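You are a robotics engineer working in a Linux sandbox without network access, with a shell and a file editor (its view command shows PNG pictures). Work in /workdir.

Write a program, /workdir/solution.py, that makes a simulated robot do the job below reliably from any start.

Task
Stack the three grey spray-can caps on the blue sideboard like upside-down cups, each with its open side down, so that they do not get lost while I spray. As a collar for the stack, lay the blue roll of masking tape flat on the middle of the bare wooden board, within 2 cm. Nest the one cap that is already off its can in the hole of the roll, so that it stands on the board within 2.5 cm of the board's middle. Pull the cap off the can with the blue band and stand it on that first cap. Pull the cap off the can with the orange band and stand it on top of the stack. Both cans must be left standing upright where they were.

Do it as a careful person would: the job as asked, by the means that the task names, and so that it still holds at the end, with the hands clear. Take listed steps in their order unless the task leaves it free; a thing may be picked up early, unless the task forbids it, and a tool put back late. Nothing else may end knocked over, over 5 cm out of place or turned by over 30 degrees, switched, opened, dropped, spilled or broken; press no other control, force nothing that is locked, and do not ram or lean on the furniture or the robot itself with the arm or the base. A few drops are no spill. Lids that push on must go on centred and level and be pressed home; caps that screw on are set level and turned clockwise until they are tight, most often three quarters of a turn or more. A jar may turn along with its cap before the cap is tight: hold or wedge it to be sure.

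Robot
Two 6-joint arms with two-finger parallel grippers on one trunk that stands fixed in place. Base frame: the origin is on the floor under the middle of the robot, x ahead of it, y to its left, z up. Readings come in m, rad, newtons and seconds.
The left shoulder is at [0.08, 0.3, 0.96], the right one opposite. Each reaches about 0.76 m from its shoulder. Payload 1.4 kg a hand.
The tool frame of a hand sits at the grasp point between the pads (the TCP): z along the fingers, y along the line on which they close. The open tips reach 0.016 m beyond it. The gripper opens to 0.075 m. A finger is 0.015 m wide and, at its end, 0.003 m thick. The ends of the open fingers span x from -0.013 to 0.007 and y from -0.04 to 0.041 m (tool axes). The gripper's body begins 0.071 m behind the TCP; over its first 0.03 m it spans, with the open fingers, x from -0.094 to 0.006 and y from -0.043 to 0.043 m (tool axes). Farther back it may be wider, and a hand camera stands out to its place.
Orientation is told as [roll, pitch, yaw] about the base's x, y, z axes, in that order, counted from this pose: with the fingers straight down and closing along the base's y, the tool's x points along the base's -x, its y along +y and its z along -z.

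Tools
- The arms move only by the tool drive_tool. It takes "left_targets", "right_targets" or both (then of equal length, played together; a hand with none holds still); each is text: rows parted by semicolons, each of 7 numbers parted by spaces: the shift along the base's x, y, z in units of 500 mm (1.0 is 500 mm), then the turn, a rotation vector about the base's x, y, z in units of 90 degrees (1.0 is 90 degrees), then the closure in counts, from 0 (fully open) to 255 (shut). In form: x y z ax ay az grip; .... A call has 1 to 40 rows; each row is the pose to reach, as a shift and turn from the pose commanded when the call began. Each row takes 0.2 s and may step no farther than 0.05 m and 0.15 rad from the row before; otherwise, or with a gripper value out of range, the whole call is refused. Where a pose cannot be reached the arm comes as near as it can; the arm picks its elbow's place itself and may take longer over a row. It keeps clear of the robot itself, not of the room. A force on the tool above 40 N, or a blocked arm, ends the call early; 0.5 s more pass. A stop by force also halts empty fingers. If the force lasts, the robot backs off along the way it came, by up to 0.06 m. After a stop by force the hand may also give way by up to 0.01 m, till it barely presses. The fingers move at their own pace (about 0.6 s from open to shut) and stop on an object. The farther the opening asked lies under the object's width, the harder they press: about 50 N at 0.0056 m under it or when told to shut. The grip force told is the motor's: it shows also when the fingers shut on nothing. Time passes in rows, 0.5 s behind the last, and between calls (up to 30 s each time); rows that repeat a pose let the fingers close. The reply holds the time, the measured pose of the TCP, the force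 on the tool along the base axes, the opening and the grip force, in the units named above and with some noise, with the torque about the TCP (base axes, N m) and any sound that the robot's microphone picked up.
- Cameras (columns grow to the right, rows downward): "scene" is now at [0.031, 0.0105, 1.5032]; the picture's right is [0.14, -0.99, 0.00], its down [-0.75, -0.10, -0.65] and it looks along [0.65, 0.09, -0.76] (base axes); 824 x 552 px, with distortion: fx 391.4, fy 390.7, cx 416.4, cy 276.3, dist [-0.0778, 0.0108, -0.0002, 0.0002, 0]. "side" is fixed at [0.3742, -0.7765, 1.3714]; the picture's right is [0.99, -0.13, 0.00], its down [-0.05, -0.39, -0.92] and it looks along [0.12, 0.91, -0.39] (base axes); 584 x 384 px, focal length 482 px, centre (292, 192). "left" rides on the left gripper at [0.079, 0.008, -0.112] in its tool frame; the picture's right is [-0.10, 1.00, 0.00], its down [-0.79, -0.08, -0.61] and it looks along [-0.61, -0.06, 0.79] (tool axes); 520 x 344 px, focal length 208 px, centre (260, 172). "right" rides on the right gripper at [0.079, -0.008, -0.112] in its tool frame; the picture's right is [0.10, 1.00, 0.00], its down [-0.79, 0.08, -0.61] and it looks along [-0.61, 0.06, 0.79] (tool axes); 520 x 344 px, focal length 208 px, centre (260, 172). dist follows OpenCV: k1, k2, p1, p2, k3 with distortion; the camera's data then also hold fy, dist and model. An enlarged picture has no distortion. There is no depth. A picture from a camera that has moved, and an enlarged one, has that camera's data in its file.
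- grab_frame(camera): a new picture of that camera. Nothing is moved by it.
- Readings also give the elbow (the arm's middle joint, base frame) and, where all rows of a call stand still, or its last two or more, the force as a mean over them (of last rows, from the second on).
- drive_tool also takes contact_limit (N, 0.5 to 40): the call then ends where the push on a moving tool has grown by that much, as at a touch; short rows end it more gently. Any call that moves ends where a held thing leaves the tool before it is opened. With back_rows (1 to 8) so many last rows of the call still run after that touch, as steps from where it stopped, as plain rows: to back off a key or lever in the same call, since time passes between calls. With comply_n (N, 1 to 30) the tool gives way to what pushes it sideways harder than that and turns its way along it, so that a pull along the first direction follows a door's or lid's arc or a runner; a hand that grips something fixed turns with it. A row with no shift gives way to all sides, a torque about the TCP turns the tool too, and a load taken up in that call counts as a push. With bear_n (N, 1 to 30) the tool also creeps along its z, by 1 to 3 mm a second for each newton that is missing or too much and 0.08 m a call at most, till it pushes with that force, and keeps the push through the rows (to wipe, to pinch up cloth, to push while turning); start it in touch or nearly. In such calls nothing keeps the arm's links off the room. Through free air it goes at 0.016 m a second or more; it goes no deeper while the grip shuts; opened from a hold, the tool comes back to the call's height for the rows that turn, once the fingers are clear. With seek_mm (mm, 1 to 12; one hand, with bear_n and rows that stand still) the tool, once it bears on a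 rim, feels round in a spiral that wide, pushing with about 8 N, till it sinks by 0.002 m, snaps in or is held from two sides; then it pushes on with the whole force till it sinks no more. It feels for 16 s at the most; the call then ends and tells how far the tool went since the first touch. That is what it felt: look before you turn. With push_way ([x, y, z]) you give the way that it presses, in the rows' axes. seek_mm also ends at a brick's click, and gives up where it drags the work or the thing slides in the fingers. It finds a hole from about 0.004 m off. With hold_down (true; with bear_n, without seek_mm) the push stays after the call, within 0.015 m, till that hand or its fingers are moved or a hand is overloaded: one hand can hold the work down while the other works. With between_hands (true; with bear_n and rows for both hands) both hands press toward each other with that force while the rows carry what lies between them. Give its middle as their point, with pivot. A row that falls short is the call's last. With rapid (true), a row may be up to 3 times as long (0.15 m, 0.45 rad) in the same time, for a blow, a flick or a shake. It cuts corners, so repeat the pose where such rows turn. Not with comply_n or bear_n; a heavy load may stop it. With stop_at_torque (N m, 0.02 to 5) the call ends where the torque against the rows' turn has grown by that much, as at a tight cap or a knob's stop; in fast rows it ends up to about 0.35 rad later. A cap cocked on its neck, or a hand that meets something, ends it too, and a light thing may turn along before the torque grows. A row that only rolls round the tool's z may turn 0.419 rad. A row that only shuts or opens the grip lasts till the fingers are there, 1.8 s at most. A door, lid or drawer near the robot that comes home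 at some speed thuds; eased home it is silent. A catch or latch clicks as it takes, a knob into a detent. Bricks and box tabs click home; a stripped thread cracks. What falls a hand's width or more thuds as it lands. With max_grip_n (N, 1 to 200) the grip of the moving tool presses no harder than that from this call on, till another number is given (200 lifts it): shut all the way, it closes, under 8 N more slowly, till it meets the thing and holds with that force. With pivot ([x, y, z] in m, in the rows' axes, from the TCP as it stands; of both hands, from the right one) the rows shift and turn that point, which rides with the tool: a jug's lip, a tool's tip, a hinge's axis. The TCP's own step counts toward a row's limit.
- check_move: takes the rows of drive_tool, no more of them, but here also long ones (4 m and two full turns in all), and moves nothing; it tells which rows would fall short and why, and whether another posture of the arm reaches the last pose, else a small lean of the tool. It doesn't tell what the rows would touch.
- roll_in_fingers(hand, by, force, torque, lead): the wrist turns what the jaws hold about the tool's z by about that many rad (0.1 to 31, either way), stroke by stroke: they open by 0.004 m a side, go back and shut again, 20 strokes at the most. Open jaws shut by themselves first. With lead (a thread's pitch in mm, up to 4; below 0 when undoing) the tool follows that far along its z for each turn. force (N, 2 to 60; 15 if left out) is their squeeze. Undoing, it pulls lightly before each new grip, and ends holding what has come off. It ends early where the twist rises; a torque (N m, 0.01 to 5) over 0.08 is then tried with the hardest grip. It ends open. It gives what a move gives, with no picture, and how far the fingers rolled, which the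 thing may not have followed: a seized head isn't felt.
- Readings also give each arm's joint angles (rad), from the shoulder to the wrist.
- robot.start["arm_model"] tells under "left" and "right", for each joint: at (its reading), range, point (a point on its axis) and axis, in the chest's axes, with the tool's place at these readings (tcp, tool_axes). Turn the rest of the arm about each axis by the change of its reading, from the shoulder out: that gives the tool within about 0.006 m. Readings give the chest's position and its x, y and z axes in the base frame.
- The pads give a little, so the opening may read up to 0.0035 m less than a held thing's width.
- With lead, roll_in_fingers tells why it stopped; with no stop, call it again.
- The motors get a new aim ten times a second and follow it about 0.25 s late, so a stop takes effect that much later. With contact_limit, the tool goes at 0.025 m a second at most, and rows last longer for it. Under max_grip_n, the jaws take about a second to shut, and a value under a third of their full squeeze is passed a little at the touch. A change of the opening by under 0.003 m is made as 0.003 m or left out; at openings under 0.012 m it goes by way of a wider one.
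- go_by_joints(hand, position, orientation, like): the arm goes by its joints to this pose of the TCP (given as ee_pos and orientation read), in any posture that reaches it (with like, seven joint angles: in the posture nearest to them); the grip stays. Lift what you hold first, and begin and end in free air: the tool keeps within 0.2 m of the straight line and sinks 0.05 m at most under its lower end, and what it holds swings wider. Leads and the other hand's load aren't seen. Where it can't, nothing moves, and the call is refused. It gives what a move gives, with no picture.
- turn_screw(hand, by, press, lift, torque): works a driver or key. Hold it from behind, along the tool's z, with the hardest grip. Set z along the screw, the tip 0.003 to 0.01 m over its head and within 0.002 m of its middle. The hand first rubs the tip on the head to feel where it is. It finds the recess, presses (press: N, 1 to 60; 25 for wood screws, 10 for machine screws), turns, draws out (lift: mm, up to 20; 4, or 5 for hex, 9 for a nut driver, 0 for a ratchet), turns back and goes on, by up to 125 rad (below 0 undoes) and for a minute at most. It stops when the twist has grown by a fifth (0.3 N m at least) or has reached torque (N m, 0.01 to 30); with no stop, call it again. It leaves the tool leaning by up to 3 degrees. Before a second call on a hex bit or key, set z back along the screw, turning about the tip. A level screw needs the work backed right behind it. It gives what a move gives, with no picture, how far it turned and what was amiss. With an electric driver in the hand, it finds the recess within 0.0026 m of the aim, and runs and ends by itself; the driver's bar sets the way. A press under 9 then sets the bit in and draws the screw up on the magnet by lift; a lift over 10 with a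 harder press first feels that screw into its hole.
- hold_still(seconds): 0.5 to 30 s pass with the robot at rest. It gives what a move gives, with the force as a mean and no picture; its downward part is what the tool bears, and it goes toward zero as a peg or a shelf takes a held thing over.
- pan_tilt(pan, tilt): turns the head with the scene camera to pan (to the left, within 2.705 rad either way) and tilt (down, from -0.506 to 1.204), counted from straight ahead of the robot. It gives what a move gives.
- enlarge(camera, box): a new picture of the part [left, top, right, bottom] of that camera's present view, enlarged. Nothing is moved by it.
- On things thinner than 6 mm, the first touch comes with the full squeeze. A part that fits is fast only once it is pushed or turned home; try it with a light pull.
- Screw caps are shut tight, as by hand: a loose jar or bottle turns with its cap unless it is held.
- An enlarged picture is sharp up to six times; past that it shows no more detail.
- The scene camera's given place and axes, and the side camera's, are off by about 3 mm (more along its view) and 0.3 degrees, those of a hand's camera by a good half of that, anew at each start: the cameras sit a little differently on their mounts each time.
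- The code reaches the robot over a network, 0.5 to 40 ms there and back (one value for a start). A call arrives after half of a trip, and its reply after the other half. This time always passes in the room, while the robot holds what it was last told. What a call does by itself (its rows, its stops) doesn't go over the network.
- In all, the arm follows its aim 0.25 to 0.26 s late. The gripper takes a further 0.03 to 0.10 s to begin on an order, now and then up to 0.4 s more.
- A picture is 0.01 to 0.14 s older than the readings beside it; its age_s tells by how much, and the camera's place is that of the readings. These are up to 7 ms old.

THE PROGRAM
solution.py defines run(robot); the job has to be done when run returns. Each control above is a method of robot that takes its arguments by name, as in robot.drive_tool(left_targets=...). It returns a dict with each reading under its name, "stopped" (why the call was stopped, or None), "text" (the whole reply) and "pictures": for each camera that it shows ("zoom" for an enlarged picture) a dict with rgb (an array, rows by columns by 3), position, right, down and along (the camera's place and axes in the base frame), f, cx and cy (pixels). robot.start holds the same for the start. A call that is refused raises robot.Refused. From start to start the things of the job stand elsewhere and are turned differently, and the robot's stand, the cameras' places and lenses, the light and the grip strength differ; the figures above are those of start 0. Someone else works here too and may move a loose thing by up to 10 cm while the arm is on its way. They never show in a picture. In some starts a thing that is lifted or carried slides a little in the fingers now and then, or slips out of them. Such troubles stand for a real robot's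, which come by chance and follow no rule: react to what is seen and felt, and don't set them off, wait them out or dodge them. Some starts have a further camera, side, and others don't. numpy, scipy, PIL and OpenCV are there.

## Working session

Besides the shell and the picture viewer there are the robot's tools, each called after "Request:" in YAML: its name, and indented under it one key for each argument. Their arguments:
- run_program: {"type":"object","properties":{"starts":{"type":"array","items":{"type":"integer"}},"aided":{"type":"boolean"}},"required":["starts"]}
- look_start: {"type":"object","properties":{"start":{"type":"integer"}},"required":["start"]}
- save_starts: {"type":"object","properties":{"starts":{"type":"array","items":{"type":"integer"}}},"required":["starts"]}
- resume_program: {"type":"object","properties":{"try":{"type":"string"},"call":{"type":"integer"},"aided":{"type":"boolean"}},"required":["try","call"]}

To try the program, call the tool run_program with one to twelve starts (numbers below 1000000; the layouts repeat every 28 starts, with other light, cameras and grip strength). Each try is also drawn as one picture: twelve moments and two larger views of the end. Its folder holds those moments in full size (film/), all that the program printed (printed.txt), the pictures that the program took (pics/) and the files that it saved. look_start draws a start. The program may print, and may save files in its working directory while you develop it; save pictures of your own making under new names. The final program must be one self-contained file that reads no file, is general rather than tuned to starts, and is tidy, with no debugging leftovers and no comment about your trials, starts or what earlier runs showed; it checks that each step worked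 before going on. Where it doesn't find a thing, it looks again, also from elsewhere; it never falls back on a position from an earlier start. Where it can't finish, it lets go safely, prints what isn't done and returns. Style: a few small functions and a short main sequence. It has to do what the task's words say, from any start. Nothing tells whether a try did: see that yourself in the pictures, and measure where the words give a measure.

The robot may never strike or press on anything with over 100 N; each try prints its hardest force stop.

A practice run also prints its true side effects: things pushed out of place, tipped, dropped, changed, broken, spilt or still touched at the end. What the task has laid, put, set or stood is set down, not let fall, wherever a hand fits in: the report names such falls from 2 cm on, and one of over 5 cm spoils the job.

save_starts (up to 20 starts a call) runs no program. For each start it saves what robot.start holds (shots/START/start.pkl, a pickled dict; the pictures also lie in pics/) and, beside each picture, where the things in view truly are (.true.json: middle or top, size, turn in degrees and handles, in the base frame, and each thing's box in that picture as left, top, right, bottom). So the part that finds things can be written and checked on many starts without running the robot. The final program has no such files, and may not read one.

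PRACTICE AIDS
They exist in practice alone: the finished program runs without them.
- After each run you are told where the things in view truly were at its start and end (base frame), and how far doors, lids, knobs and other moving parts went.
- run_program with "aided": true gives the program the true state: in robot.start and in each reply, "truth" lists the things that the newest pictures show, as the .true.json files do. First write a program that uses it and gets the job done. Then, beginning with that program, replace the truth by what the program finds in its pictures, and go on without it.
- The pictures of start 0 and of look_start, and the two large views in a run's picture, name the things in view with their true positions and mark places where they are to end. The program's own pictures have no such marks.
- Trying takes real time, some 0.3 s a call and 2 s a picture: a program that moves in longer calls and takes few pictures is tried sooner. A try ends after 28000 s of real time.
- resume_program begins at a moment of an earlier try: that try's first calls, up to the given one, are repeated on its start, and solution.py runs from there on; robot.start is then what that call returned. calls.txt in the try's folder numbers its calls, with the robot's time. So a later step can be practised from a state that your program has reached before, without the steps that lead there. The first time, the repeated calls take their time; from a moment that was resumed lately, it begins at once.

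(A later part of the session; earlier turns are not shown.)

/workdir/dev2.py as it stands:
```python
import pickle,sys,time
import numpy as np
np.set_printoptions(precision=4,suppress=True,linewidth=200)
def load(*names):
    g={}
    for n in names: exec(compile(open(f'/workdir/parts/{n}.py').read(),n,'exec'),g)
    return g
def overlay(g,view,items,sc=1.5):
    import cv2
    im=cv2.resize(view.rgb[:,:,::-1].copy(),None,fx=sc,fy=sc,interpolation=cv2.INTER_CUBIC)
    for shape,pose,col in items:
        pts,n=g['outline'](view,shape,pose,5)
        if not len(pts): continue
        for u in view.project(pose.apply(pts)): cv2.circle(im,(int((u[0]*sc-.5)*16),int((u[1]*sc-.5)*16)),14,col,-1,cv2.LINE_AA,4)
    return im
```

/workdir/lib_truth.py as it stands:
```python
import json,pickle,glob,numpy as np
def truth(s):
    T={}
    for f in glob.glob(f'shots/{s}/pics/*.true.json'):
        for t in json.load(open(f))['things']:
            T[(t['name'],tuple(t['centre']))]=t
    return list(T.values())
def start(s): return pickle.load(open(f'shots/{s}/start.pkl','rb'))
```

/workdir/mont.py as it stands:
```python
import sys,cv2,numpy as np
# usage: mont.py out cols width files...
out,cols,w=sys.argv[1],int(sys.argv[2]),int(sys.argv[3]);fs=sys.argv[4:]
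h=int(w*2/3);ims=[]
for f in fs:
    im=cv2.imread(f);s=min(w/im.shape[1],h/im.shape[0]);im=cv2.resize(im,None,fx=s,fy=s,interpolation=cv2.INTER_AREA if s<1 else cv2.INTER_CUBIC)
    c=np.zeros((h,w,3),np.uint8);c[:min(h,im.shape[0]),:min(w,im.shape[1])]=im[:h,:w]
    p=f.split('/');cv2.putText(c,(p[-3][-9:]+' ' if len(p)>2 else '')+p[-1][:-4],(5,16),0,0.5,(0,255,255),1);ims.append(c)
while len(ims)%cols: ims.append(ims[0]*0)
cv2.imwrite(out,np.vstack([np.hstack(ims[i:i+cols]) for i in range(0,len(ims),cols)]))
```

```bash
cd /workdir && cat parts/e_plan.py parts/f_job.py
```

```text
# ---------------------------------------------------------------- planning

def level_pose(numbers):
    """Tool poses from rows of x, y, z, yaw and tilt."""
    return Pose(numbers[..., :3], tool_axes(numbers[..., 3], numbers[..., 4]))


def level_numbers(pose):
    ahead = np.cross(pose.R[:, 1], UP)
    return np.r_[pose.p, np.arctan2(ahead[1], ahead[0]), np.arctan2(pose.R[:, 2] @ ahead, -pose.R[2, 2])]


def heading(arm, place):
    return np.arctan2(*(place - shoulder_axis(arm.side))[1::-1])


def backed(pose, back, up):
    """The tool pose, drawn back level along its fingers and lifted."""
    return pose + (up * UP - back * np.cross(pose.R[..., 1], UP))


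def crowding(gap):
    """The cost of passing something this closely."""
    return 30 * np.maximum(0.03 - gap, 0) + 200 * np.maximum(0.012 - gap, 0) + 1000 * np.maximum(-gap, 0)


def straining(slack):
    return 20 * np.maximum(0.05 - slack, 0) + 150 * np.maximum(0.028 - slack, 0) + 2000 * np.maximum(0.012 - slack, 0)


def pose_cost(arm, tool, posts, other=None, own=None):
    """How bad tool poses are for reach and room; own are posts that only the fingers may touch."""
    centres, radii, slack = arm.balls(tool)
    body, body_radii = centres[..., :-2 * len(FINGER), :], radii[:-2 * len(FINGER)]
    gaps = [gap_to_posts(centres, radii, posts), 3 * (body[..., 2] - body_radii - TABLE).min(-1)]
    if other is not None:
        gaps.append(gap_to_balls(centres, radii, *other))
    if own is not None:
        gaps.append(gap_to_posts(body, body_radii, own) + 0.012)
    return sum(map(crowding, gaps)) + straining(slack)


class Site:
    """A place at which a hand takes or leaves a thing, with the cost of each tilt and its best yaw."""

    def __init__(self, arm, grip, foot, posts, own=None, other=None, facing=None, leeway=60, stages=None):
        self.arm, self.grip, self.foot = arm, grip, foot
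        turns = np.radians(np.arange(-leeway, leeway + 1, 5))
        yaws = turns + (heading(arm, foot) if facing is None else facing)
        tool = grip.pose(foot, yaws, grip.tilts[:, None])
        cost = np.maximum.reduce([pose_cost(arm, backed(tool, *stage), posts, other, own)
                                  for stage in [(0, 0), *(stages or grip.stages)]])
        cost += 0.4 * abs(turns - (0, 0, 0.45, -0.45)[arm.world.attempt % 4])
        self.costs, self.yaws = cost.min(1), yaws[cost.argmin(1)]

    def pose(self, choice):
        return self.grip.pose(self.foot, self.yaws[choice], self.grip.tilts[choice])


def cheapest(plans):
    return min(plans, key=lambda plan: plan[0])


def agree_on(*sites):
    """The cost and the tool poses of the one tilt that suits all sites best."""
    grip = sites[0].grip
    costs = sum(site.costs for site in sites) + 0.5 * abs(grip.tilts - grip.best_tilt)
    return costs.min(), [site.pose(costs.argmin()) for site in sites]


class Grip:
    """How a thing is held: the TCP's height over its foot and its offset from its axis, and the way in."""

    def __init__(self, height, tilts, best_tilt, stages, aside=0.0, back=0.0, force=200, width=OPEN, shut=0.0,
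                 holds=(0.05, 0.07)):
        self.height, self.aside, self.back, self.stages = height, aside, back, stages
        self.tilts, self.best_tilt = np.radians(np.arange(tilts[0], tilts[1] + 1, 2)), np.radians(best_tilt)
        self.force, self.width, self.shut, self.holds = force, width, shut, holds

    def pose(self, foot, yaw, tilt):
        R = tool_axes(yaw, tilt)
        return backed(Pose(foot + self.aside * R[..., 1], R), self.back, self.height)


def passage_cost(arm, numbers):
    """How bad it is to pass through poses, for the arm and for what it holds."""
    tool, posts = level_pose(numbers), arm.world.posts()
    cost = pose_cost(arm, tool, posts, arm.other.balls(arm.other.pose)[:2]) + crowding(tool.p[..., 2] - TABLE - 0.02)
    if arm.held:
        load = (tool * arm.held_at).apply(ring(arm.held.radius - 0.01, 0.01, 8))
        cost += crowding(gap_to_posts(load, 0.012, posts)) + crowding(load[..., 2].min(-1) - TABLE - 0.005)
    return cost


def improve_stops(arm, stops, random):
    """Shifts the stops between the ends of a way at random, as long as that makes it better."""
    spread = np.array([0.08, 0.08, 0.08, 0.25, 0 if arm.held else 0.15])
    for scale in (1, 1, 0.6, 0.4, 0.25, 0.15):
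        ways = np.repeat(stops[None], 60, 0)
        ways[1:, 1:-1] += scale * spread * random.normal(size=(59, 2, 5)) * (random.random((59, 2, 5)) < 0.6)
        legs = np.diff(ways, axis=1)
        cost = passage_cost(arm, ways[:, :-1, None] + np.c_[0.125:1:8j] * legs[:, :, None])
        stops = ways[(norm(legs * [1, 1, 1, 0.15, 0.15]) * (1 + 10 * cost.mean(2))).sum(1).argmin()]
    return stops


def route(arm, goal, random=np.random.default_rng(0)):
    """Tool poses that lead to the goal round all things and the other arm."""
    start, end = level_numbers(arm.pose), level_numbers(goal)
    for height, share in [(0, 0.25), (0.15, 0.1), (0.06, 0.25), (0.25, 0), (0, 0.33)]:
        stops = start + np.c_[[0, share, 1 - share, 1]] * (end - start)
        stops[1:3, 2] = np.maximum(stops[1:3, 2], min(start[2], end[2]) + height)
        stops = improve_stops(arm, stops, random)
        numbers = np.vstack([np.linspace(a, b, int(norm((b - a) * [1, 1, 1, 0.25, 0.25]) / 0.024) + 1, endpoint=False)
                             for a, b in zip(stops, stops[1:])] + [end])
        cost = passage_cost(arm, numbers)
        if cost.max() < max(cost[0], min(cost[-1], 10)) + 1.2:
            return list(level_pose(numbers[1:-1])) + [goal]
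    raise Trouble(f"there is no clear way for the {arm.name} arm")


def travel(arm, goal, step=0.03):
    """Takes the hand elsewhere, where its camera's last sight no longer holds."""
    arm.correction = Pose()
    arm.follow(route(arm, goal), step)

# ---------------------------------------------------------------- handling things

TAPE_GRIPS = [Grip(0.023, (30, 70), 45, [(0.015, 0.055), (0, 0.026)], aside=way * 0.047, force=30, width=0.042,
                   holds=(0.012, 0.03)) for way in (1, -1)]
LOOSE_GRIP = Grip(0.045, (46, 66), 56, [(0.06, 0.04), (0.03, 0.012)], back=0.003, force=15)
PULL_GRIP = Grip(0.036, (44, 76), 54, [(0.07, 0.015), (0.035, 0.003)], back=0.003)
CAN_GRIP = Grip(0.11, (82, 88), 86, [(0.075, 0.02), (0.04, 0.005)], shut=0.058, holds=(0.061, 0.07))
HOVER = Grip(0.13, (40, 60), 50, [], back=0.06)


def park_pose(arm):
    place = np.array([0.3, 0.42 * arm.side, 1.08])
    return Pose(place, tool_axes(heading(arm, place), 1.05))


def unfold(arms):
    """Lifts both hands from between the things and takes them out of the head camera's way."""
    drive({arm: arm.rows_to([Pose([*arm.pose.p[:2], 1.07], tool_axes(0, 0.6)), park_pose(arm)], 0.025) for arm in arms})
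    for arm in arms:
        arm.calibrate()


def park(arm):
    if norm(arm.pose.p - park_pose(arm).p) > 0.05:
        travel(arm, park_pose(arm))


def take_bearings(arms, world):
    """Learns the offsets of the joints from looks at the roll and the board in several postures."""
    tape, board = world.tape, world.board
    for arm in arms:
        arm.forget()
        for shape, thing, lean in [(TAPE, tape, 0), (TAPE, tape, -0.8), (TAPE, tape, 0.6), (BOARD, board, 0)]:
            facing = heading(arm, thing.p) + lean * arm.side
            cost, (tool,) = agree_on(Site(arm, HOVER, thing.p, world.posts(), facing=facing, leeway=20 if lean else 40))
            if cost < 0.8 or not arm.offsets.any():
                travel(arm, tool)
                arm.learn(shape, thing)
        park(arm)
    world.survey()
    if max(norm(world.tape.p - tape.p), norm(world.board.p - board.p)) > 0.008:
        raise Trouble("the roll or the board has moved meanwhile")
    world.has_bearings = True


def approach(arm, tool, shape, thing):
    """Goes to a pose short of a thing and sees from there where it truly is."""
    travel(arm, tool)
    if arm.held:
        arm.check_hold()
    arm.sight(shape, thing, 0.025)


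def shut_on(arm, shape, thing, grip, tool):
    """Steers the fingers round a thing by the hand's camera and shuts them."""
    arm.width = grip.width
    approach(arm, backed(tool, *grip.stages[0]), shape, thing)
    arm.way = grip
    for stage in [*grip.stages[1:], (0, 0)]:
        for _ in range(3):
            arm.settle(backed(tool, *stage), 0.0015)
            if (grip is CAN_GRIP and not any(stage)) or arm.sight(shape, thing) < 0.002:
                break
    arm.grip(grip.shut, grip.force)
    if not grip.holds[0] < arm.opening < grip.holds[1]:
        raise Trouble("the fingers did not shut on the thing")


def lift(arm, height):
    goal = arm.pose + height * UP
    for _ in range(8):
        if arm.miss(goal)[0][2] > 0.005:
            arm.shift(*arm.miss(goal))


def take(arm, shape, thing, grip, tool):
    """Picks up a cap or the roll."""
    shut_on(arm, shape, thing, grip, tool)
    arm.held, arm.held_at = shape, arm.pose.inverse() * thing
    arm.check_hold()
    arm.world.remove(thing)
    lift(arm, 0.035)
    arm.check_hold()


def righting(arm, tool):
    """The turn from a tool pose that makes the held thing upright."""
    return rotvec(swing(tool.R @ arm.held_at.R[:, 2], UP))


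def tool_for(arm, foot, tool, most=0.15):
    """The pose near the given one in which the held thing stands at a place, righted by a limited turn."""
    R = turn(clipped(righting(arm, tool), most)) @ tool.R
    load = Pose(R=R) * arm.held_at
    return Pose(foot - flat(load.p) - load.apply(arm.held.hull)[:, 2].min() * UP, R)


def aim(arm, foot, tool):
    """The pose in which the held thing stands upright at a place, if the hold still allows that."""
    if norm(righting(arm, tool)) > 0.2:
        raise Trouble(f"the thing has turned in the {arm.name} hand")
    return tool_for(arm, foot, tool)


def let_go(arm):
    """Opens the fingers and draws them back the way they came."""
    grip, arm.held, arm.way = arm.way, None, None
    arm.grip(grip.width)
    raised = arm.reading + 0.008 * UP
    drive({arm: arm.rows_to([raised, backed(raised, *grip.stages[0])], 0.008)})


def free_spots(world, posts, radius):
    """Places on the open middle of the sideboard, where both hands can work."""
    spots = lattice(ALONG_TOP, [0.04, 0.2], [0.04, 0.04]) + [max(world.front, 0.4) + 0.04, 0, TABLE]
    gaps = gap_to_posts(spots[:, None], radius, posts)
    return spots[gaps >= min(0.03, gaps.max())]


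def put_aside(arm):
    """Stands the held cap or roll on a free spot from which either hand can take it."""
    world, grip, posts = arm.world, arm.way, arm.world.posts()
    leaning = 8 * abs(grip.tilts - level_numbers(tool_for(arm, UP, arm.pose, np.pi))[4])
    site = min((Site(arm, grip, spot, posts) for spot in free_spots(world, posts, arm.held.radius)),
               key=lambda site: (site.costs + leaning).min() + abs(site.foot[1])
               + sum(Site(one, LOOSE_GRIP, site.foot, posts).costs.min() for one in (arm, arm.other)))
    tool = site.pose((site.costs + leaning).argmin())
    travel(arm, tool_for(arm, site.foot + 0.035 * UP, tool, 0.06), 0.02)
    with suppress(Trouble):
        arm.check_hold()
    arm.touch_down(tool_for(arm, site.foot, tool, 0.06))
    if arm.held is CAP:
        world.loose.append(Pose(site.foot))
    else:
        world.tape = Pose(site.foot)
    let_go(arm)


# ---------------------------------------------------------------- the cans

def can_site(arm, foot, posts, **how):
    return Site(arm, CAN_GRIP, foot, posts, CAN.post(foot), **how)


def take_can(arm, name, tool):
    can = arm.world.cans[name]
    shut_on(arm, CAN_TOP if arm.world.capped[name] else BARE_TOP, can, CAN_GRIP, tool)
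    arm.held, arm.held_at = arm.world.can_shape(name), arm.pose.inverse() * can
    arm.world.homes.setdefault(name, can)


def stand_can(arm):
    """Stands the held can where it is."""
    arm.touch_down(tool_for(arm, arm.world.ground((arm.pose * arm.held_at).p), arm.pose, 0))


def carry_can(arm, name, foot, tool):
    """Carries the held can low over the top, stands it at a place and keeps it in the fingers."""
    def check_height(most):
        if (arm.pose * arm.held_at).p[2] > TABLE + most:
            raise Trouble("the can has slid in the fingers")

    del arm.world.cans[name]
    try:
        lift(arm, 0.022)
        check_height(0.045)
        arm.follow(route(arm, aim(arm, foot + 0.026 * UP, tool)), 0.015)
        arm.touch_down(aim(arm, foot, tool))
        check_height(0.018)
    finally:
        arm.world.cans[name] = Pose(flat((arm.pose * arm.held_at).p) + TABLE * UP)


def move_can(arms, world, name, place):
    can = world.cans[name]
    posts = world.posts(without=[can])
    _, (pick, put), arm = cheapest((*agree_on(can_site(arm, can.p, posts), can_site(arm, place.p, posts)), arm)
                                   for arm in arms)
    take_can(arm, name, pick)
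    carry_can(arm, name, place.p, put)
    let_go(arm)


def make_room(arm, tools):
    """Stands a can aside for a while if the arm would brush it in one of these poses; tells whether it did."""
    world, arms = arm.world, (arm, arm.other)
    centres, radii = (np.concatenate(part) for part in zip(*(arm.balls(tool)[:2] for tool in tools)))
    for name, can in world.cans.items():
        if gap_to_posts(centres, radii, world.can_shape(name).post(can.p)) < 0.006:
            posts = world.posts(without=[can])
            spots = lattice(ALONG_TOP, [0.09, 0.15], [0.03, 0.03]) + can.p
            spots = spots[world.is_bare(spots, 0.05) & (abs(spots[:, 1]) > 0.2)]
            if len(spots):
                spot = min(spots, key=lambda spot: crowding(gap_to_posts(centres, radii, CAN.post(spot)) - 0.04)
                           + 3 * norm(spot - can.p) + min(can_site(one, spot, posts).costs.min() for one in arms))
                world.lay_bys[name] = Pose(spot)
                move_can(arms, world, name, Pose(spot))
                return True
    return False


# ---------------------------------------------------------------- the roll and the stack

def lay_tape(arms, world):
    tape, goal = world.tape, world.board.p + BOARD_H * UP
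    posts = world.posts(without=[tape])
    _, (pick, put), arm, grip = cheapest(
        (*agree_on(Site(arm, grip, tape.p, posts), Site(arm, grip, goal, posts[posts[:, 3] > goal[2]])), arm, grip)
        for arm in arms for grip in TAPE_GRIPS)
    if make_room(arm, [pick, put]):
        return
    take(arm, TAPE, tape, grip, pick)
    approach(arm, backed(aim(arm, goal, put), 0.03, 0.04), BOARD, world.board)
    arm.settle(aim(arm, goal + 0.016 * UP, put), 0.003)
    arm.check_hold()
    arm.sight(BOARD, world.board)
    arm.touch_down(aim(arm, goal, put))
    world.tape = Pose(goal)
    let_go(arm)


def stack_site(arm, grip):
    world = arm.world
    foot = world.stack[-1].p + CAP_H * UP if world.stack else world.tape.p
    return Site(arm, grip, foot, world.posts(without=world.stack + world.loose + [world.tape]))


def stack_cap(arm, put):
    """Stands the held cap in the roll or on the top cap."""
    world = arm.world
    under = world.stack[-1] if world.stack else world.tape
    base = Shape(CAP.hull, collar=world.tape.p - under.p) if world.stack else TAPE
    rim = under.p + base.height * UP
    foot = rim if world.stack else under.p
    approach(arm, backed(aim(arm, rim, put), 0.075, 0.03), base, under)
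    for gap, tolerance in [(0.022, 0.006), (0.012 if world.stack else 0.007, 0.002)]:
        for _ in range(5):
            arm.settle(aim(arm, rim + gap * UP, put), 0.6 * tolerance)
            arm.check_hold()
            arm.sight(base, under)
            if norm(arm.miss(aim(arm, rim + gap * UP, put))[0]) < tolerance:
                break
    arm.touch_down(aim(arm, foot, put), seen=True)
    world.stack.append(Pose(foot))
    let_go(arm)


def stack_loose_cap(arms, world):
    cap = world.loose[0]
    posts = world.posts(without=[cap])
    _, (pick, put), arm = cheapest((*agree_on(Site(arm, LOOSE_GRIP, cap.p, posts), stack_site(arm, LOOSE_GRIP)), arm)
                                   for arm in arms)
    if make_room(arm, [pick, put]):
        return
    take(arm, CAP, cap, LOOSE_GRIP, pick)
    stack_cap(arm, put)


def unstack_cap(arms, world):
    cap = world.stack[-1]
    posts = world.posts(without=world.stack + [world.tape])
    _, (pick,), arm = cheapest((*agree_on(Site(arm, LOOSE_GRIP, cap.p, posts)), arm) for arm in arms)
    take(arm, CAP, cap, LOOSE_GRIP, pick)
    put_aside(arm)


# ---------------------------------------------------------------- pulling the caps off

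def plan_pull(holder, can, berth):
    """Cost, holder, work spot, the holder's poses at can, spot and berth, and the puller's at cap and stack."""
    puller, posts = holder.other, holder.world.posts(without=[can])
    here, back = (can_site(holder, place.p, posts) for place in (can, berth))
    stack = stack_site(puller, PULL_GRIP)
    detour = 1 + min(stack_site(arm, LOOSE_GRIP).costs.min() for arm in (holder, puller))
    direct = stack.costs.min() < detour
    reach = max(norm(flat(place.p - shoulder_axis(holder.side))) for place in (can, berth))
    extra = (0 if direct else detour) + 7 * (1 + holder.world.attempt) * reach + 60 * max(reach - 0.57, 0)
    least = (here.costs + back.costs).min() + (stack.costs.min() if direct else 0)
    spots, best = free_spots(holder.world, posts, CAP_R), (np.inf,)
    remote = extra + 4 * abs(spots[:, 1]) + norm(spots - can.p)
    for i, yaw in product(remote.argsort(), -holder.side * np.radians([80, 65, 95])):
        there = can_site(holder, spots[i], posts, facing=yaw, leeway=0, stages=[(0, 0.03)])
        cost, holding = agree_on(here, there, back)
        if remote[i] + max(cost, least) + 0.3 < best[0]:
            cap = Site(puller, PULL_GRIP, spots[i] + CAN_RIM * UP, posts, other=holder.balls(holding[1])[:2],
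                       facing=yaw + holder.side * np.pi, leeway=35, stages=[*PULL_GRIP.stages, (0, 0.07)])
            more, (pull, put) = agree_on(cap, stack if direct else cap)
            plan = remote[i] + cost + more, holder, spots[i], *holding, pull, put if direct else None
            best = cheapest([best, plan])
    return best


def pull_apart(holder, puller):
    """Draws the cap up ever harder, at last in tugs, while the other hand keeps the can down; both stay level."""
    starts = {arm: arm.pose for arm in (holder, puller)}
    rests = {arm: arm.command for arm in (holder, puller)}

    def parted():
        return holder.miss(starts[holder])[0][2] - puller.miss(starts[puller])[0][2] > 0.022

    def strained(arm, by):
        miss, twist = arm.miss(starts[arm])
        by = 0.5 * flat(miss) + (by + min(miss[2], 0) * (arm is holder)) * UP
        return [Pose(arm.command.p + by, turn(0.7 * twist) @ arm.command.R)]

    with suppress(Trouble, holder.robot.Refused):
        for _ in range(20):
            if not parted() and norm(puller.command.p - puller.reading.p) < 0.05:
                drive({holder: strained(holder, -0.0045), puller: strained(puller, 0.007)})
        for more in (0.4, 0.8, 1.2, 1.6, 2.0, 2.4):
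            if not parted():
                shares = 1 + more * np.array([0.25, 0.5, 0.75, 1, 1, 0.75, 0.5, 0.25, 0])
                drive({arm: list(arm.reading.toward(arm.command, shares)) for arm in starts})
    done = parted()
    if done:
        rests[puller] = puller.read_as(starts[puller] + max(0.06, puller.pose.p[2] - starts[puller].p[2]) * UP)
    drive({arm: arm.rows_to([rest], 0.015) for arm, rest in rests.items()})
    if not done:
        raise Trouble("the cap does not come off")


def uncap(arms, world, name):
    can = world.cans[name]
    berth = world.lay_bys.get(name, world.homes.get(name, can))
    _, holder, spot, pick, hold, back, pull, put = cheapest(plan_pull(arm, can, berth) for arm in arms)
    puller = holder.other
    take_can(holder, name, pick)
    carry_can(holder, name, spot, hold)
    can = world.cans[name]
    shut_on(puller, CAN_TOP, can, PULL_GRIP, pull + (can.p - spot))
    puller.held_at = puller.pose.inverse() * (can + CAN_RIM * UP)
    pull_apart(holder, puller)
    world.capped[name], holder.held, puller.held = False, BARE_CAN, CAP
    puller.check_hold()
    aside = max(can.p, berth.p, key=lambda place: place[1] * puller.side) + [0, 0.13 * puller.side, 0.26]
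    travel(puller, Pose(aside, tool_axes(heading(puller, aside), level_numbers(pull)[4])))
    carry_can(holder, name, berth.p, back)
    let_go(holder)
    park(holder)
    if put is None:
        put_aside(puller)
    else:
        stack_cap(puller, put)


# ---------------------------------------------------------------- the job

def next_step(arms, world):
    """The first part of the job that is not done, and what does it."""
    if not world.has_bearings:
        return "the hands have not found their bearings", lambda: take_bearings(arms, world)
    for name, home in world.homes.items():
        berth = home if len(world.stack) == 3 else world.lay_bys.get(name, home)
        if not world.capped[name] and norm(world.cans[name].p - berth.p) > 0.025:
            return f"the can with the {name} band is not back in its place", lambda: move_can(arms, world, name, berth)
    if world.missing_caps():
        raise Trouble("not all caps were found")
    if norm(flat(world.tape.p - world.board.p)) > (0.018 if world.stack else 0.013):
        return "the roll is not on the board's middle", lambda: (unstack_cap if world.stack else lay_tape)(arms, world)
    if world.loose:
        return "a loose cap is not stacked", lambda: stack_loose_cap(arms, world)
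    for name in ("blue", "orange"):
        if world.capped[name]:
            return f"the can with the {name} band still has its cap", lambda: uncap(arms, world, name)
    return None, None


def free_hands(arms):
    """Puts down whatever the hands still hold and takes them clear."""
    for arm in arms:
        if arm.way and (not arm.held or arm.opening < arm.way.holds[0]):
            let_go(arm)
    for arm in arms:
        if arm.held in CANS:
            stand_can(arm)
            let_go(arm)
    for arm in sorted(arms, key=lambda arm: arm.held is not None):
        if arm.held:
            arm.shift(0.03 * UP)
            put_aside(arm)
        park(arm)


def run(robot):
    world = World(robot)
    arms = left, right = Arm(robot, world, "left"), Arm(robot, world, "right")
    left.other, right.other = right, left
    wanting = "the things were not found"
    for _ in range(40):
        try:
            free_hands(arms) if world.board else unfold(arms)
            world.survey()
            wanting, step = next_step(arms, world)
            if step is None:
                return print("The caps are stacked in the roll and both cans are in their places.")
            step()
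            world.attempt = 0
        except (Trouble, robot.Refused) as trouble:
            print(f"Setback: {trouble}.")
            world.attempt += 1
            if world.attempt > 8:
                break
    with suppress(Trouble, robot.Refused):
        free_hands(arms)
    print(f"The job is not done: {wanting}.")
```

```bash
cd /workdir && cat harness.py stub_main.py ed.py lg.sh; cat runs/037_start214/printed.txt; echo ----; cat runs/037_start220/printed.txt; ls runs | tail -20
```

```text
"""dev only: builds the module from parts and logs what it does"""
import glob,pickle,time,numpy as np,cv2,os
from dev2 import overlay
np.set_printoptions(precision=4,suppress=True,linewidth=200)
def build(robot,verbose=True):
    g={}
    for f in sorted(glob.glob('/workdir/parts/*.py')): exec(compile(open(f).read(),f,'exec'),g)
    os.makedirs('fits',exist_ok=True)
    class R:
        Refused=robot.Refused;start=robot.start;n=0;truth=None;seen=None;known=[];t=0;last=None
        def __getattr__(s,name):
            def call(**k):
                r=getattr(robot,name)(**k);R.n+=1;R.t=r.get('time',R.t);R.last=r
                if r.get('truth'):
                    R.truth=r['truth'];T=things(R)
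                    if T!=R.seen:
                        new=[t for t in T if t not in R.known];R.known+=new;R.seen=T
                        if new:say('    T',*new)
                if r.get('stopped'):say('STOP',r['stopped'])
                for l in r['text'].split('\n'):
                    if 'out of reach' in l or 'short' in l: say('SHORT',l[:150])
                    if 'sound' in l or 'heard' in l: say('SOUND',l)
                return r
            return call
    log=open('log.txt','w')
    def say(*a):
        print('#%d %.0fs'%(R.n,R.t),*a,flush=True,file=log)
        if a[0] in('STOP','TROUBLE') or a[0][:3] in('Set','The') or a[0][0] in 'TN' and a[0]!='TRUTH' or a[0]=='SOUND' and 'pop' not in a[1]:print('#%d'%R.n,*[str(x)[:110] for x in a])
    names={id(v):k for k,v in g.items() if isinstance(v,g['Shape'])}
    fit0=g['fit'];cnt=[0]
    def fit(view,shape,guess,doubt,*a):
        pose,q=fit0(view,shape,guess,doubt,*a);cnt[0]+=1
        tilt=np.degrees(np.arccos(min(1,pose.R[:,2]@guess.R[:,2])))
        say('  fit',names.get(id(shape),'held' if shape.collar is None else 'pile'),'scene' if view.camera.p[2]>1.3 else 'hand',pose.p.round(4),'d',((pose.p-guess.p)*1e3).round(1),'tilt %.1f q %.2f'%(tilt,q))
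        cv2.imwrite('fits/%03d_%03d.jpg'%(R.n,cnt[0]),overlay(g,view,[(shape,guess,(0,0,255)),(shape,pose,(0,255,0))],1.0 if view.size[0]>600 else 1.5))
        return pose,q
    g['fit']=fit
    def wrap(name):
        f=g[name]
        def w(*a,**k):
            say('>',name,*[getattr(x,'name',x) for x in a if isinstance(x,(str,g['Arm']))]);return f(*a,**k)
        g[name]=w
    for n in('shut_on','take_bearings','lay_tape','stack_cap','stack_loose_cap','park','let_go','uncap','pull','set_down','stand_up','recover','carry_can','plan_pull','pull_apart','put_aside','move_can','unstack_cap','stand_can','turn_cap'):
        if n in g: wrap(n)
    A=g['Arm'];s0=A.settle;g0=A.grip
    def settle(self,pose,*a,**k):
        n=R.n;s0(self,pose,*a,**k)
        say('  settle',self.name[0],pose.p.round(3),'yt',np.degrees(g['level_numbers'](pose)[3:]).round(0),'calls',R.n-n,'miss',((self.pose.p-pose.p)*1e3).round(1),'lead',((self.command.p-self.reading.p)*1e3).round(0),'slack %d'%(self.balls(pose)[2]*1e3))
    def grip(self,*a,**k):
        g0(self,*a,**k);say('  grip',self.name[0],a,'->',self.opening,R.last[self.name+'_grasp_force'])
    t0=A.touch_down
    def touch_down(self,pose,*a,**k):
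        n=R.n;t0(self,pose,*a,**k)
        say('  down',self.name[0],'calls',R.n-n,'miss',((self.pose.p-pose.p)*1e3).round(1),'lead',((self.command.p-self.reading.p)*1e3).round(0),'F',R.last[self.name+'_ft_force'])
    A.touch_down=touch_down
    si0=A.sight
    def sight(self,*a,**k):
        r=si0(self,*a,**k)
        if len(a)>2: say('  corr',self.name[0],(self.correction.p*1e3).round(),np.degrees(g['rotvec'](self.correction.R)).round(1))
        return r
    A.sight=sight
    l0=A.learn
    def learn(self,*a):
        l0(self,*a);say('  offsets',self.name[0],np.degrees(self.offsets).round(1))
    A.learn=learn
    r0=g['route']
    def route(arm,goal,*a):
        t=time.process_time();P=r0(arm,goal,*a);c=g['passage_cost'](arm,np.array([g['level_numbers'](p) for p in [arm.pose]+P]))
        say('  route',arm.name[0],goal.p.round(3),np.degrees(g['level_numbers'](goal)[3:]).round(),'n',len(P),'cost %.1f %.1f %.1f'%(c[0],c.max(),c[-1]),'cpu %.1f'%(time.process_time()-t));return P
    g['route']=route;g['print']=say
    d0=g['drive'];g['LOG']=[1]
    def drive(moves,**k):
        try: d0(moves,**k)
        finally:
          if g['LOG'][0] or len(moves)>1:
            for a in moves: say('    d',a.name[0],a.pose.p.round(4),'yt',np.degrees(g['level_numbers'](a.pose)[3:]).round(1),'lead',((a.command.p-a.reading.p)*1e3).round(0),np.degrees(g['rotvec'](a.command.R@a.reading.R.T)).round(1),'F',R.last.get(a.name+'_ft_force'),a.opening)
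    g['drive']=drive
    A.settle=settle;A.grip=grip;g['say']=say;g['RR']=R
    W=g['World'];v0=W.survey
    def survey(self):
        v0(self);say('SURVEY board',self.board.p[:2],'tape',self.tape.p,'stack',[c.p for c in self.stack],'loose',[c.p for c in self.loose],{k:(c.p[:2],bool(self.capped[k])) for k,c in self.cans.items()})
        v=self.view;im=v.rgb[:,:,::-1].copy();im[self.unexplained>0]//=2
        for x,y,r,top in self.clutter:
            a,b=v.project(np.array([[x,y,.8],[x,y,top]])).astype(int);cv2.line(im,tuple(a),tuple(b),(0,255,255),1);cv2.circle(im,tuple(a),2,(0,0,255),-1)
        cv2.imwrite('fits/%03d_survey.jpg'%R.n,im)
        if R.truth: say('TRUTH',things(R))
    W.survey=survey
    return g,R()
def things(R):
    t=R.truth;t=t['things'] if isinstance(t,dict) else t
    return [(x['name'][:6],x['centre'],x['tilt']) for x in t if x['name'] in('masking tape','bare sample board','lid','spray can')]
import sys; sys.path.insert(0,'/workdir')
import harness
def run(robot):
    g,robot=harness.build(robot)
    g['run'](robot)
A,B,C,D,E,F=['/workdir/parts/'+n+'.py' for n in 'a_geo b_vision c_survey d_arm e_plan f_job'.split()];H='/workdir/harness.py'
def sub(p,a,b,n=1):
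    s=open(p).read();assert s.count(a)>=1,(p,a);open(p,'w').write(s.replace(a,b) if n==0 else s.replace(a,b,n))
def between(p,a,b,new):
    s=open(p).read();i=s.index(a);j=s.index(b,i) if b else len(s);open(p,'w').write(s[:i]+new+s[j:])
#!/bin/bash
# lg.sh run from to [grep -v pattern]
awk -v a=$2 -v b=$3 '{n=substr($1,2)+0} n>=a && n<=b' runs/$1/log.txt | grep -v TRUTH | grep -vE "${4:-zzzz}" | cut -c1-${5:-170}
Setback: stopped in row 2 (left hand): the held thing left the tool; the commanded pose is now the measured one.
Setback: stopped in row 6 (left hand): the held thing left the tool; the commanded pose is now the measured one.
Setback: the tape was not found.
Setback: the tape was not found.
Setback: the tape was not found.
Setback: the tape was not found.
Setback: the tape was not found.
Setback: the tape was not found.
Setback: the tape was not found.
The job is not done: the roll is not on the board's middle.
----
Setback: the left arm did not get there.
Setback: the board was not found.
Setback: the board was not found.
Setback: the board was not found.
Setback: the board was not found.
Setback: the board was not found.
Setback: the board was not found.
Setback: the board was not found.
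Setback: the board was not found.
The job is not done: the can with the blue band still has its cap.
036_start153
036_start154
036_start156
036_start159
036_start162
036_start164
037_start200
037_start201
037_start203
037_start207
037_start208
037_start211
037_start213
037_start214
037_start216
037_start217
037_start219
037_start220
038_start200
038_start220
```

```bash
cd /workdir && cat t13.py t27.py t29.py; ls runs/037_start214 runs/037_start214/pics | head -60; tail -50 runs/037_start214/calls.txt | cut -c1-200
```

```text
from dev2 import *
globals().update(load('a_geo','b_vision','c_survey','d_arm','e_plan','f_job'))
from t6 import lay
import lib_truth
class Rb: start=lib_truth.start(0)
def world(s):
    b,o,lid,tape,bd,cl,edge=lay(s);w=World(None);T=lib_truth.truth(s)
    yaw=np.radians([t['yaw'] for t in T if t['name']=='bare sample board'][0])
    w.board=Pose([*bd,.8],turn(yaw*UP));w.tape=Pose([*tape,.8]);w.loose=[Pose([*lid,.8])]
    w.cans={'blue':Pose([*b,.8]),'orange':Pose([*o,.8])};w.capped={'blue':True,'orange':True};w.clutter=[tuple(c) for c in cl]
    w.front=min(b[0],o[0],lid[0],tape[0])
    arms=Arm(Rb,w,'left'),Arm(Rb,w,'right');arms[0].other,arms[1].other=arms[::-1]
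    for a in arms:a.reading=a.command=park_pose(a)
    return w,arms
def desc(arm,cost,tool,posts):
    c,r,sl=arm.balls(tool);n=level_numbers(tool)
    return '%s c%4.1f y%3d t%2d s%3d g%3d f%3d'%(arm.name[0],min(cost,99),np.degrees(n[3]-heading(arm,tool.p)),np.degrees(n[4]).round(),sl*1e3,gap_to_posts(c,r,posts)*1e3,((c[:-16,2]-r[:-16]).min()-.8)*1e3)
if __name__=='__main__':
  a=world(0)[1][0];print(a.balls(level_pose(np.array([.65,-.071,.904,np.radians(-32),np.radians(59)])))[2])
  for s in range(28):
    w,arms=world(s);goal=w.board.p+BOARD_H*UP;posts=w.posts(without=[w.tape]);hi=posts[posts[:,3]>goal[2]];out='%2d'%s
    c,(pick,put),arm=min([(*agree_on(Site(a,g,w.tape.p,posts),Site(a,g,goal,hi)),a) for a in arms for g in TAPE_GRIPS],key=lambda p:p[0])
    out+=' '+desc(arm,c,put,hi);w.tape=Pose(goal);w.loose=[]
    for lv in range(3):
        c,(put,),arm=min([(*agree_on(stack_site(a,LOOSE_GRIP)),a) for a in arms],key=lambda p:p[0])
        out+=' | '+desc(arm,c,put,w.posts(without=w.stack+[w.tape]));w.stack.append(Pose(goal+lv*CAP_H*UP))
        if lv<2:w.capped[['blue','orange'][lv]]=False
    print(out)
"""stack level matches on logged surveys"""
from dev2 import *
globals().update(load('a_geo','b_vision','c_survey'))
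import glob,re,json,cv2,os,ast
def V(f):
    d=json.load(open(f[:-3]+'json'));d['rgb']=cv2.imread(f)[:,:,::-1].copy();return View({'pictures':{'x':d}})
def picmap(run):
    calls=[int(l.split()[0]) for l in open(run+'/calls.txt') if l.split() and l.split()[-1] in('grab_frame','enlarge')]
    pics=sorted((f for f in glob.glob(run+'/pics/*.png') if not os.path.basename(f).startswith('000')),key=lambda f:int(os.path.basename(f).split('_')[0]))
    return dict(zip(calls,pics))
def cases(pats):
  for run in sorted(sum((glob.glob('runs/%s_*'%p) for p in pats),[])):
    if not os.path.exists(run+'/log.txt'): continue
    L=open(run+'/log.txt').read().split('\n');cnt={};n=None;P=picmap(run)
    for i,l in enumerate(L):
        if 'fit TAPE scene' in l: n=int(l.split()[0][1:])+1
        if 'SURVEY' in l and 'TRUTH' in L[i+1]:
            T=ast.literal_eval(L[i+1].split('TRUTH ')[1])
            tape=np.array([float(x) for x in re.search(r'tape \[([^\]]*)\]',l).group(1).split()])
            tt=[t for t in T if t[0]=='maskin']
            if not tt: continue
            lv=sum(t[0]=='lid' and norm(np.array(t[1][:2])-tt[0][1][:2])<.03 for t in T)
            key=lv,tape[2]>.81;cnt[key]=cnt.get(key,0)+1
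            f=P.get(n,'')
            if cnt[key]>1 or not os.path.exists(f): continue
            yield run,n,lv,tape,f
if __name__=='__main__':
  rows=[]
  for run,n,lv,tape,f in cases(sys.argv[1:]):
    w=World(None);w.tape=Pose(tape);v=V(f);r=[]
    for level in range(3):
        p,q=w.measure(CAP_TOP,w.tape+level*CAP_H*UP,view=v);r.append((q,norm(flat(p.p-tape))*1e3))
    rows.append((run,n,lv,r))
  pickle.dump(rows,open('/tmp/t27.pkl','wb'))
  for lv in range(4):
    R=np.array([r[3] for r in rows if r[2]==lv]);print(lv,len(R))
    for level in range(3):
        ok=R[:,level,1]<12+8*level;q=np.sort(R[ok,level,0]);print('  level',level,'n',ok.sum(),q[:6].round(2),q[-6:].round(2))
  for run,n,lv,r in rows:
    if lv and r[lv-1][0]-max(q for i,(q,d) in enumerate(r) if i!=lv-1)<0.2: print(run,n,lv,np.round(r,2).tolist())
import glob,re,sys,numpy as np
for run in sorted(sum((glob.glob('runs/%s_*'%p) for p in sys.argv[1:]),[])):
    try: L=open(run+'/log.txt').read().split('\n')
    except: continue
    out=[];step='';cur=None
    for l in L:
        m=re.search(r'> (lay_tape|stack_cap|uncap|stack_loose_cap|move_can)',l)
        if m: cur=[m.group(1)[:7],999,0,0];out.append(cur)
        m=re.search(r'settle (.) .* yt \[ *(-?\d+)\. +(-?\d+)\.\] calls (\d+).*slack (-?\d+)',l)
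        if m and cur:
            cur[2]+=int(m.group(4))
            if int(m.group(5))<cur[1]: cur[1]=int(m.group(5));cur[3]=m.group(1)+m.group(3)
    s=int(run.split('start')[1])
    o=[c for c in out if c[1]<32]
    if o: print(run[5:],'L%d'%(s%28),' '.join('%s:%d(%s,%dc)'%(c[0],c[1],c[3],c[2]) for c in o))
runs/037_start214:
calls.txt
film
film.png
pics
printed.txt
solution.py

runs/037_start214/pics:
000_left.json
000_left.png
000_right.json
000_right.png
000_scene.json
000_scene.png
000_side.json
000_side.png
002_left.json
002_left.png
003_right.json
003_right.png
006_scene.json
006_scene.png
007_zoom.json
007_zoom.png
008_zoom.json
008_zoom.png
009_zoom.json
009_zoom.png
010_zoom.json
010_zoom.png
011_zoom.json
011_zoom.png
012_zoom.json
012_zoom.png
015_left.json
015_left.png
017_left.json
017_left.png
020_left.json
020_left.png
025_right.json
025_right.png
027_right.json
027_right.png
030_right.json
030_right.png
032_right.json
032_right.png
036_scene.json
036_scene.png
037_zoom.json
037_zoom.png
038_zoom.json
038_zoom.png
039_zoom.json
039_zoom.png
040_zoom.json
040_zoom.png
041_zoom.json
93 139.2 s drive_tool
94 140.5 s pan_tilt
95 140.5 s grab_frame
96 141.8 s enlarge
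97 142.2 s enlarge
98 142.6 s enlarge
99 142.9 s enlarge
100 143.4 s enlarge
101 144.9 s pan_tilt
102 144.9 s grab_frame
103 146.3 s enlarge
104 146.6 s enlarge
105 147.0 s enlarge
106 147.4 s enlarge
107 147.9 s enlarge
108 149.4 s pan_tilt
109 149.4 s grab_frame
110 150.7 s enlarge
111 151.1 s enlarge
112 151.5 s enlarge
113 151.8 s enlarge
114 152.2 s enlarge
115 154.1 s pan_tilt
116 154.1 s grab_frame
117 155.4 s enlarge
118 155.8 s enlarge
119 156.3 s enlarge
120 156.7 s enlarge
121 157.1 s enlarge
122 158.7 s pan_tilt
123 158.7 s grab_frame
124 160.0 s enlarge
125 160.4 s enlarge
126 160.9 s enlarge
127 161.2 s enlarge
128 161.7 s enlarge
129 163.3 s pan_tilt
130 163.3 s grab_frame
131 164.7 s enlarge
132 165.1 s enlarge
133 165.6 s enlarge
134 166.0 s enlarge
135 166.4 s enlarge
136 168.2 s pan_tilt
137 168.2 s grab_frame
138 169.4 s enlarge
139 169.8 s enlarge
140 170.2 s enlarge
141 170.6 s enlarge
142 171.0 s enlarge
```

```bash
cd /workdir && python3 mont.py /tmp/m1.png 2 800 runs/037_start214/pics/111_scene.png runs/037_start214/pics/113_zoom.png runs/037_start220/pics/302_scene.png runs/037_start220/pics/303_zoom.png; cat runs/037_start220/calls.txt | sed -n 270,300p; python3 t13.py
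```

```text
270 314.9 s pan_tilt
271 314.9 s grab_frame
272 316.2 s enlarge
273 317.6 s enlarge
274 319.0 s enlarge
275 320.5 s enlarge
276 321.9 s enlarge
277 324.8 s pan_tilt
278 324.8 s grab_frame
279 326.1 s enlarge
280 327.5 s enlarge
281 329.0 s enlarge
282 330.5 s enlarge
283 332.0 s enlarge
284 334.6 s pan_tilt
285 334.6 s grab_frame
286 335.8 s enlarge
287 337.3 s enlarge
288 338.8 s enlarge
289 340.1 s enlarge
290 341.6 s enlarge
291 344.2 s pan_tilt
292 344.2 s grab_frame
293 345.5 s enlarge
294 346.9 s enlarge
295 348.3 s enlarge
296 349.7 s enlarge
297 351.2 s enlarge
298 353.9 s pan_tilt
299 353.9 s grab_frame
300 355.1 s enlarge
0.010932660774478076
 0 r c 0.1 y -4 t52 s 57 g 30 f 32 | r c 0.0 y -5 t56 s 72 g 33 f 43 | r c 0.0 y -5 t56 s 60 g 64 f 95 | r c 0.0 y  0 t58 s 52 g 52 f141
 1 r c 0.2 y 26 t44 s 55 g 38 f 53 | r c 0.1 y-10 t56 s 88 g 33 f 43 | r c 0.1 y-10 t56 s 77 g 65 f 95 | r c 0.1 y -5 t54 s 53 g 57 f151
 2 r c 0.2 y 15 t48 s 60 g 33 f 42 | l c 0.0 y  0 t56 s 54 g 33 f 43 | l c 0.0 y  0 t58 s 50 g 83 f 89 | r c 0.0 y -5 t56 s 50 g 72 f146
 3 r c 0.6 y 11 t54 s 35 g 47 f 27 | r c 0.1 y  0 t62 s 53 g 34 f 28 | r c 0.1 y  0 t64 s 51 g 85 f 74 | r c 0.2 y  0 t66 s 44 g101 f120
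 4 l c 0.3 y  4 t54 s 49 g 27 f 27 | r c 0.1 y  0 t66 s 53 g 34 f 18 | l c 0.1 y 15 t60 s 55 g 45 f 84 | l c 0.2 y 15 t64 s 54 g 45 f125
 5 r c38.6 y 16 t56 s  7 g-17 f 21 | r c 6.0 y-25 t66 s 12 g  2 f 18 | r c 2.8 y-15 t66 s 16 g 21 f 69 | r c11.3 y-10 t66 s  8 g 33 f120
 6 l c 3.8 y -1 t56 s 23 g  6 f 21 | r c 0.8 y  0 t66 s 26 g 30 f 18 | l c 0.2 y  5 t66 s 44 g 51 f 69 | l c 0.4 y  0 t66 s 32 g 83 f120
 7 l c 0.0 y -4 t44 s 60 g 66 f 53 | l c 0.0 y  0 t56 s106 g 33 f 43 | l c 0.0 y  0 t56 s 94 g 84 f 95 | l c 0.0 y  0 t56 s 76 g124 f146
 8 l c 0.5 y  0 t52 s 42 g 22 f 32 | l c 0.1 y  0 t54 s 47 g 28 f 49 | l c 0.0 y  0 t58 s 50 g 80 f 89 | l c 0.1 y  0 t62 s 49 g 90 f130
 9 r c 0.2 y 26 t46 s 60 g 36 f 47 | r c 0.0 y  0 t56 s 89 g 33 f 43 | r c 0.0 y  0 t56 s 77 g 63 f 95 | r c 0.0 y  0 t56 s 60 g 63 f146
10 r c 4.3 y 11 t56 s 23 g  4 f 21 | r c 0.9 y -5 t62 s 34 g 12 f 28 | r c 0.3 y  0 t66 s 39 g 37 f 69 | r c 0.7 y  0 t66 s 27 g 92 f120
11 l c 0.3 y 10 t54 s 52 g 53 f 27 | l c 0.0 y  0 t56 s 51 g 33 f 43 | l c 0.0 y  0 t60 s 55 g 79 f 84 | l c 0.1 y  0 t64 s 54 g115 f125
12 r c 0.0 y -4 t50 s 55 g 36 f 37 | r c 0.0 y  0 t56 s 78 g 33 f 43 | r c 0.0 y  0 t56 s 67 g 73 f 95 | r c 0.0 y  0 t56 s 50 g 74 f146
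13 r c 2.0 y 11 t56 s 27 g 20 f 21 | r c 0.3 y-15 t66 s 44 g 31 f 18 | r c 0.3 y -5 t66 s 42 g 34 f 69 | r c 0.5 y -5 t66 s 29 g 54 f120
14 l c 0.2 y-10 t50 s 56 g 30 f 37 | l c 0.0 y  0 t56 s 69 g 33 f 43 | l c 0.0 y  0 t56 s 58 g 76 f 95 | l c 0.0 y  0 t58 s 49 g 78 f141
15 l c 1.1 y  9 t54 s 35 g 12 f 27 | l c 0.7 y 35 t66 s 45 g 22 f 18 | l c 0.2 y 20 t64 s 55 g 50 f 74 | l c 0.3 y 20 t66 s 48 g 51 f120
16 r c 0.1 y  0 t52 s 54 g 31 f 32 | r c 0.0 y  0 t56 s 65 g 30 f 43 | r c 0.0 y  0 t56 s 54 g 68 f 95 | r c 0.0 y  0 t60 s 53 g 92 f135
17 l c 0.4 y -5 t54 s 44 g 27 f 27 | r c 0.0 y  0 t60 s 53 g 33 f 33 | r c 0.1 y  0 t62 s 50 g 74 f 79 | r c 0.1 y  0 t66 s 49 g110 f120
18 l c 0.2 y  4 t52 s 52 g 30 f 32 | l c 0.1 y 20 t56 s 58 g 32 f 43 | l c 0.1 y 15 t56 s 51 g 49 f 95 | l c 0.1 y 15 t60 s 49 g 50 f135
19 l c 0.5 y-11 t54 s 42 g 73 f 27 | l c 0.1 y  5 t60 s 54 g 33 f 33 | l c 0.1 y  5 t62 s 51 g 42 f 79 | l c 0.1 y  0 t66 s 51 g 42 f120
20 r c 0.1 y  5 t52 s 55 g 49 f 32 | l c 0.0 y  0 t56 s 55 g 33 f 43 | r c 0.0 y  0 t56 s 52 g 71 f 95 | r c 0.0 y  0 t60 s 51 g 72 f135
21 l c 0.1 y  0 t50 s 54 g 32 f 37 | l c 0.0 y  0 t56 s 73 g 33 f 43 | l c 0.0 y  0 t56 s 61 g 73 f 95 | l c 0.0 y  0 t58 s 52 g 73 f141
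22 r c 0.1 y -4 t44 s 60 g 29 f 53 | r c 0.1 y-10 t56 s103 g 33 f 43 | r c 0.1 y-10 t56 s 91 g 66 f 95 | r c 0.0 y -5 t56 s 75 g 57 f146
23 l c 0.4 y 11 t54 s 46 g 34 f 27 | l c 0.0 y  0 t58 s 52 g 33 f 38 | l c 0.1 y  0 t60 s 49 g 65 f 84 | l c 0.1 y  0 t66 s 55 g 66 f120
24 r c 2.7 y  1 t56 s 25 g  9 f 21 | r c 0.9 y-25 t66 s 36 g 19 f 18 | r c 0.3 y-10 t66 s 44 g 35 f 69 | r c 0.4 y -5 t66 s 33 g 74 f120
25 r c 0.6 y 16 t54 s 37 g 31 f 27 | r c 0.1 y  0 t62 s 55 g 34 f 28 | r c 0.1 y  0 t64 s 52 g 68 f 74 | r c 0.2 y  0 t66 s 46 g 76 f120
26 r c 0.2 y-19 t52 s 55 g 33 f 32 | r c 0.0 y  0 t56 s 91 g 33 f 43 | r c 0.0 y  0 t56 s 79 g 84 f 95 | r c 0.0 y  0 t56 s 62 g 90 f146
27 l c 0.2 y  4 t44 s 58 g 55 f 53 | l c 0.1 y 10 t52 s 87 g 31 f 54 | l c 0.1 y 10 t56 s 89 g 40 f 95 | l c 0.1 y 10 t56 s 71 g 40 f146
```

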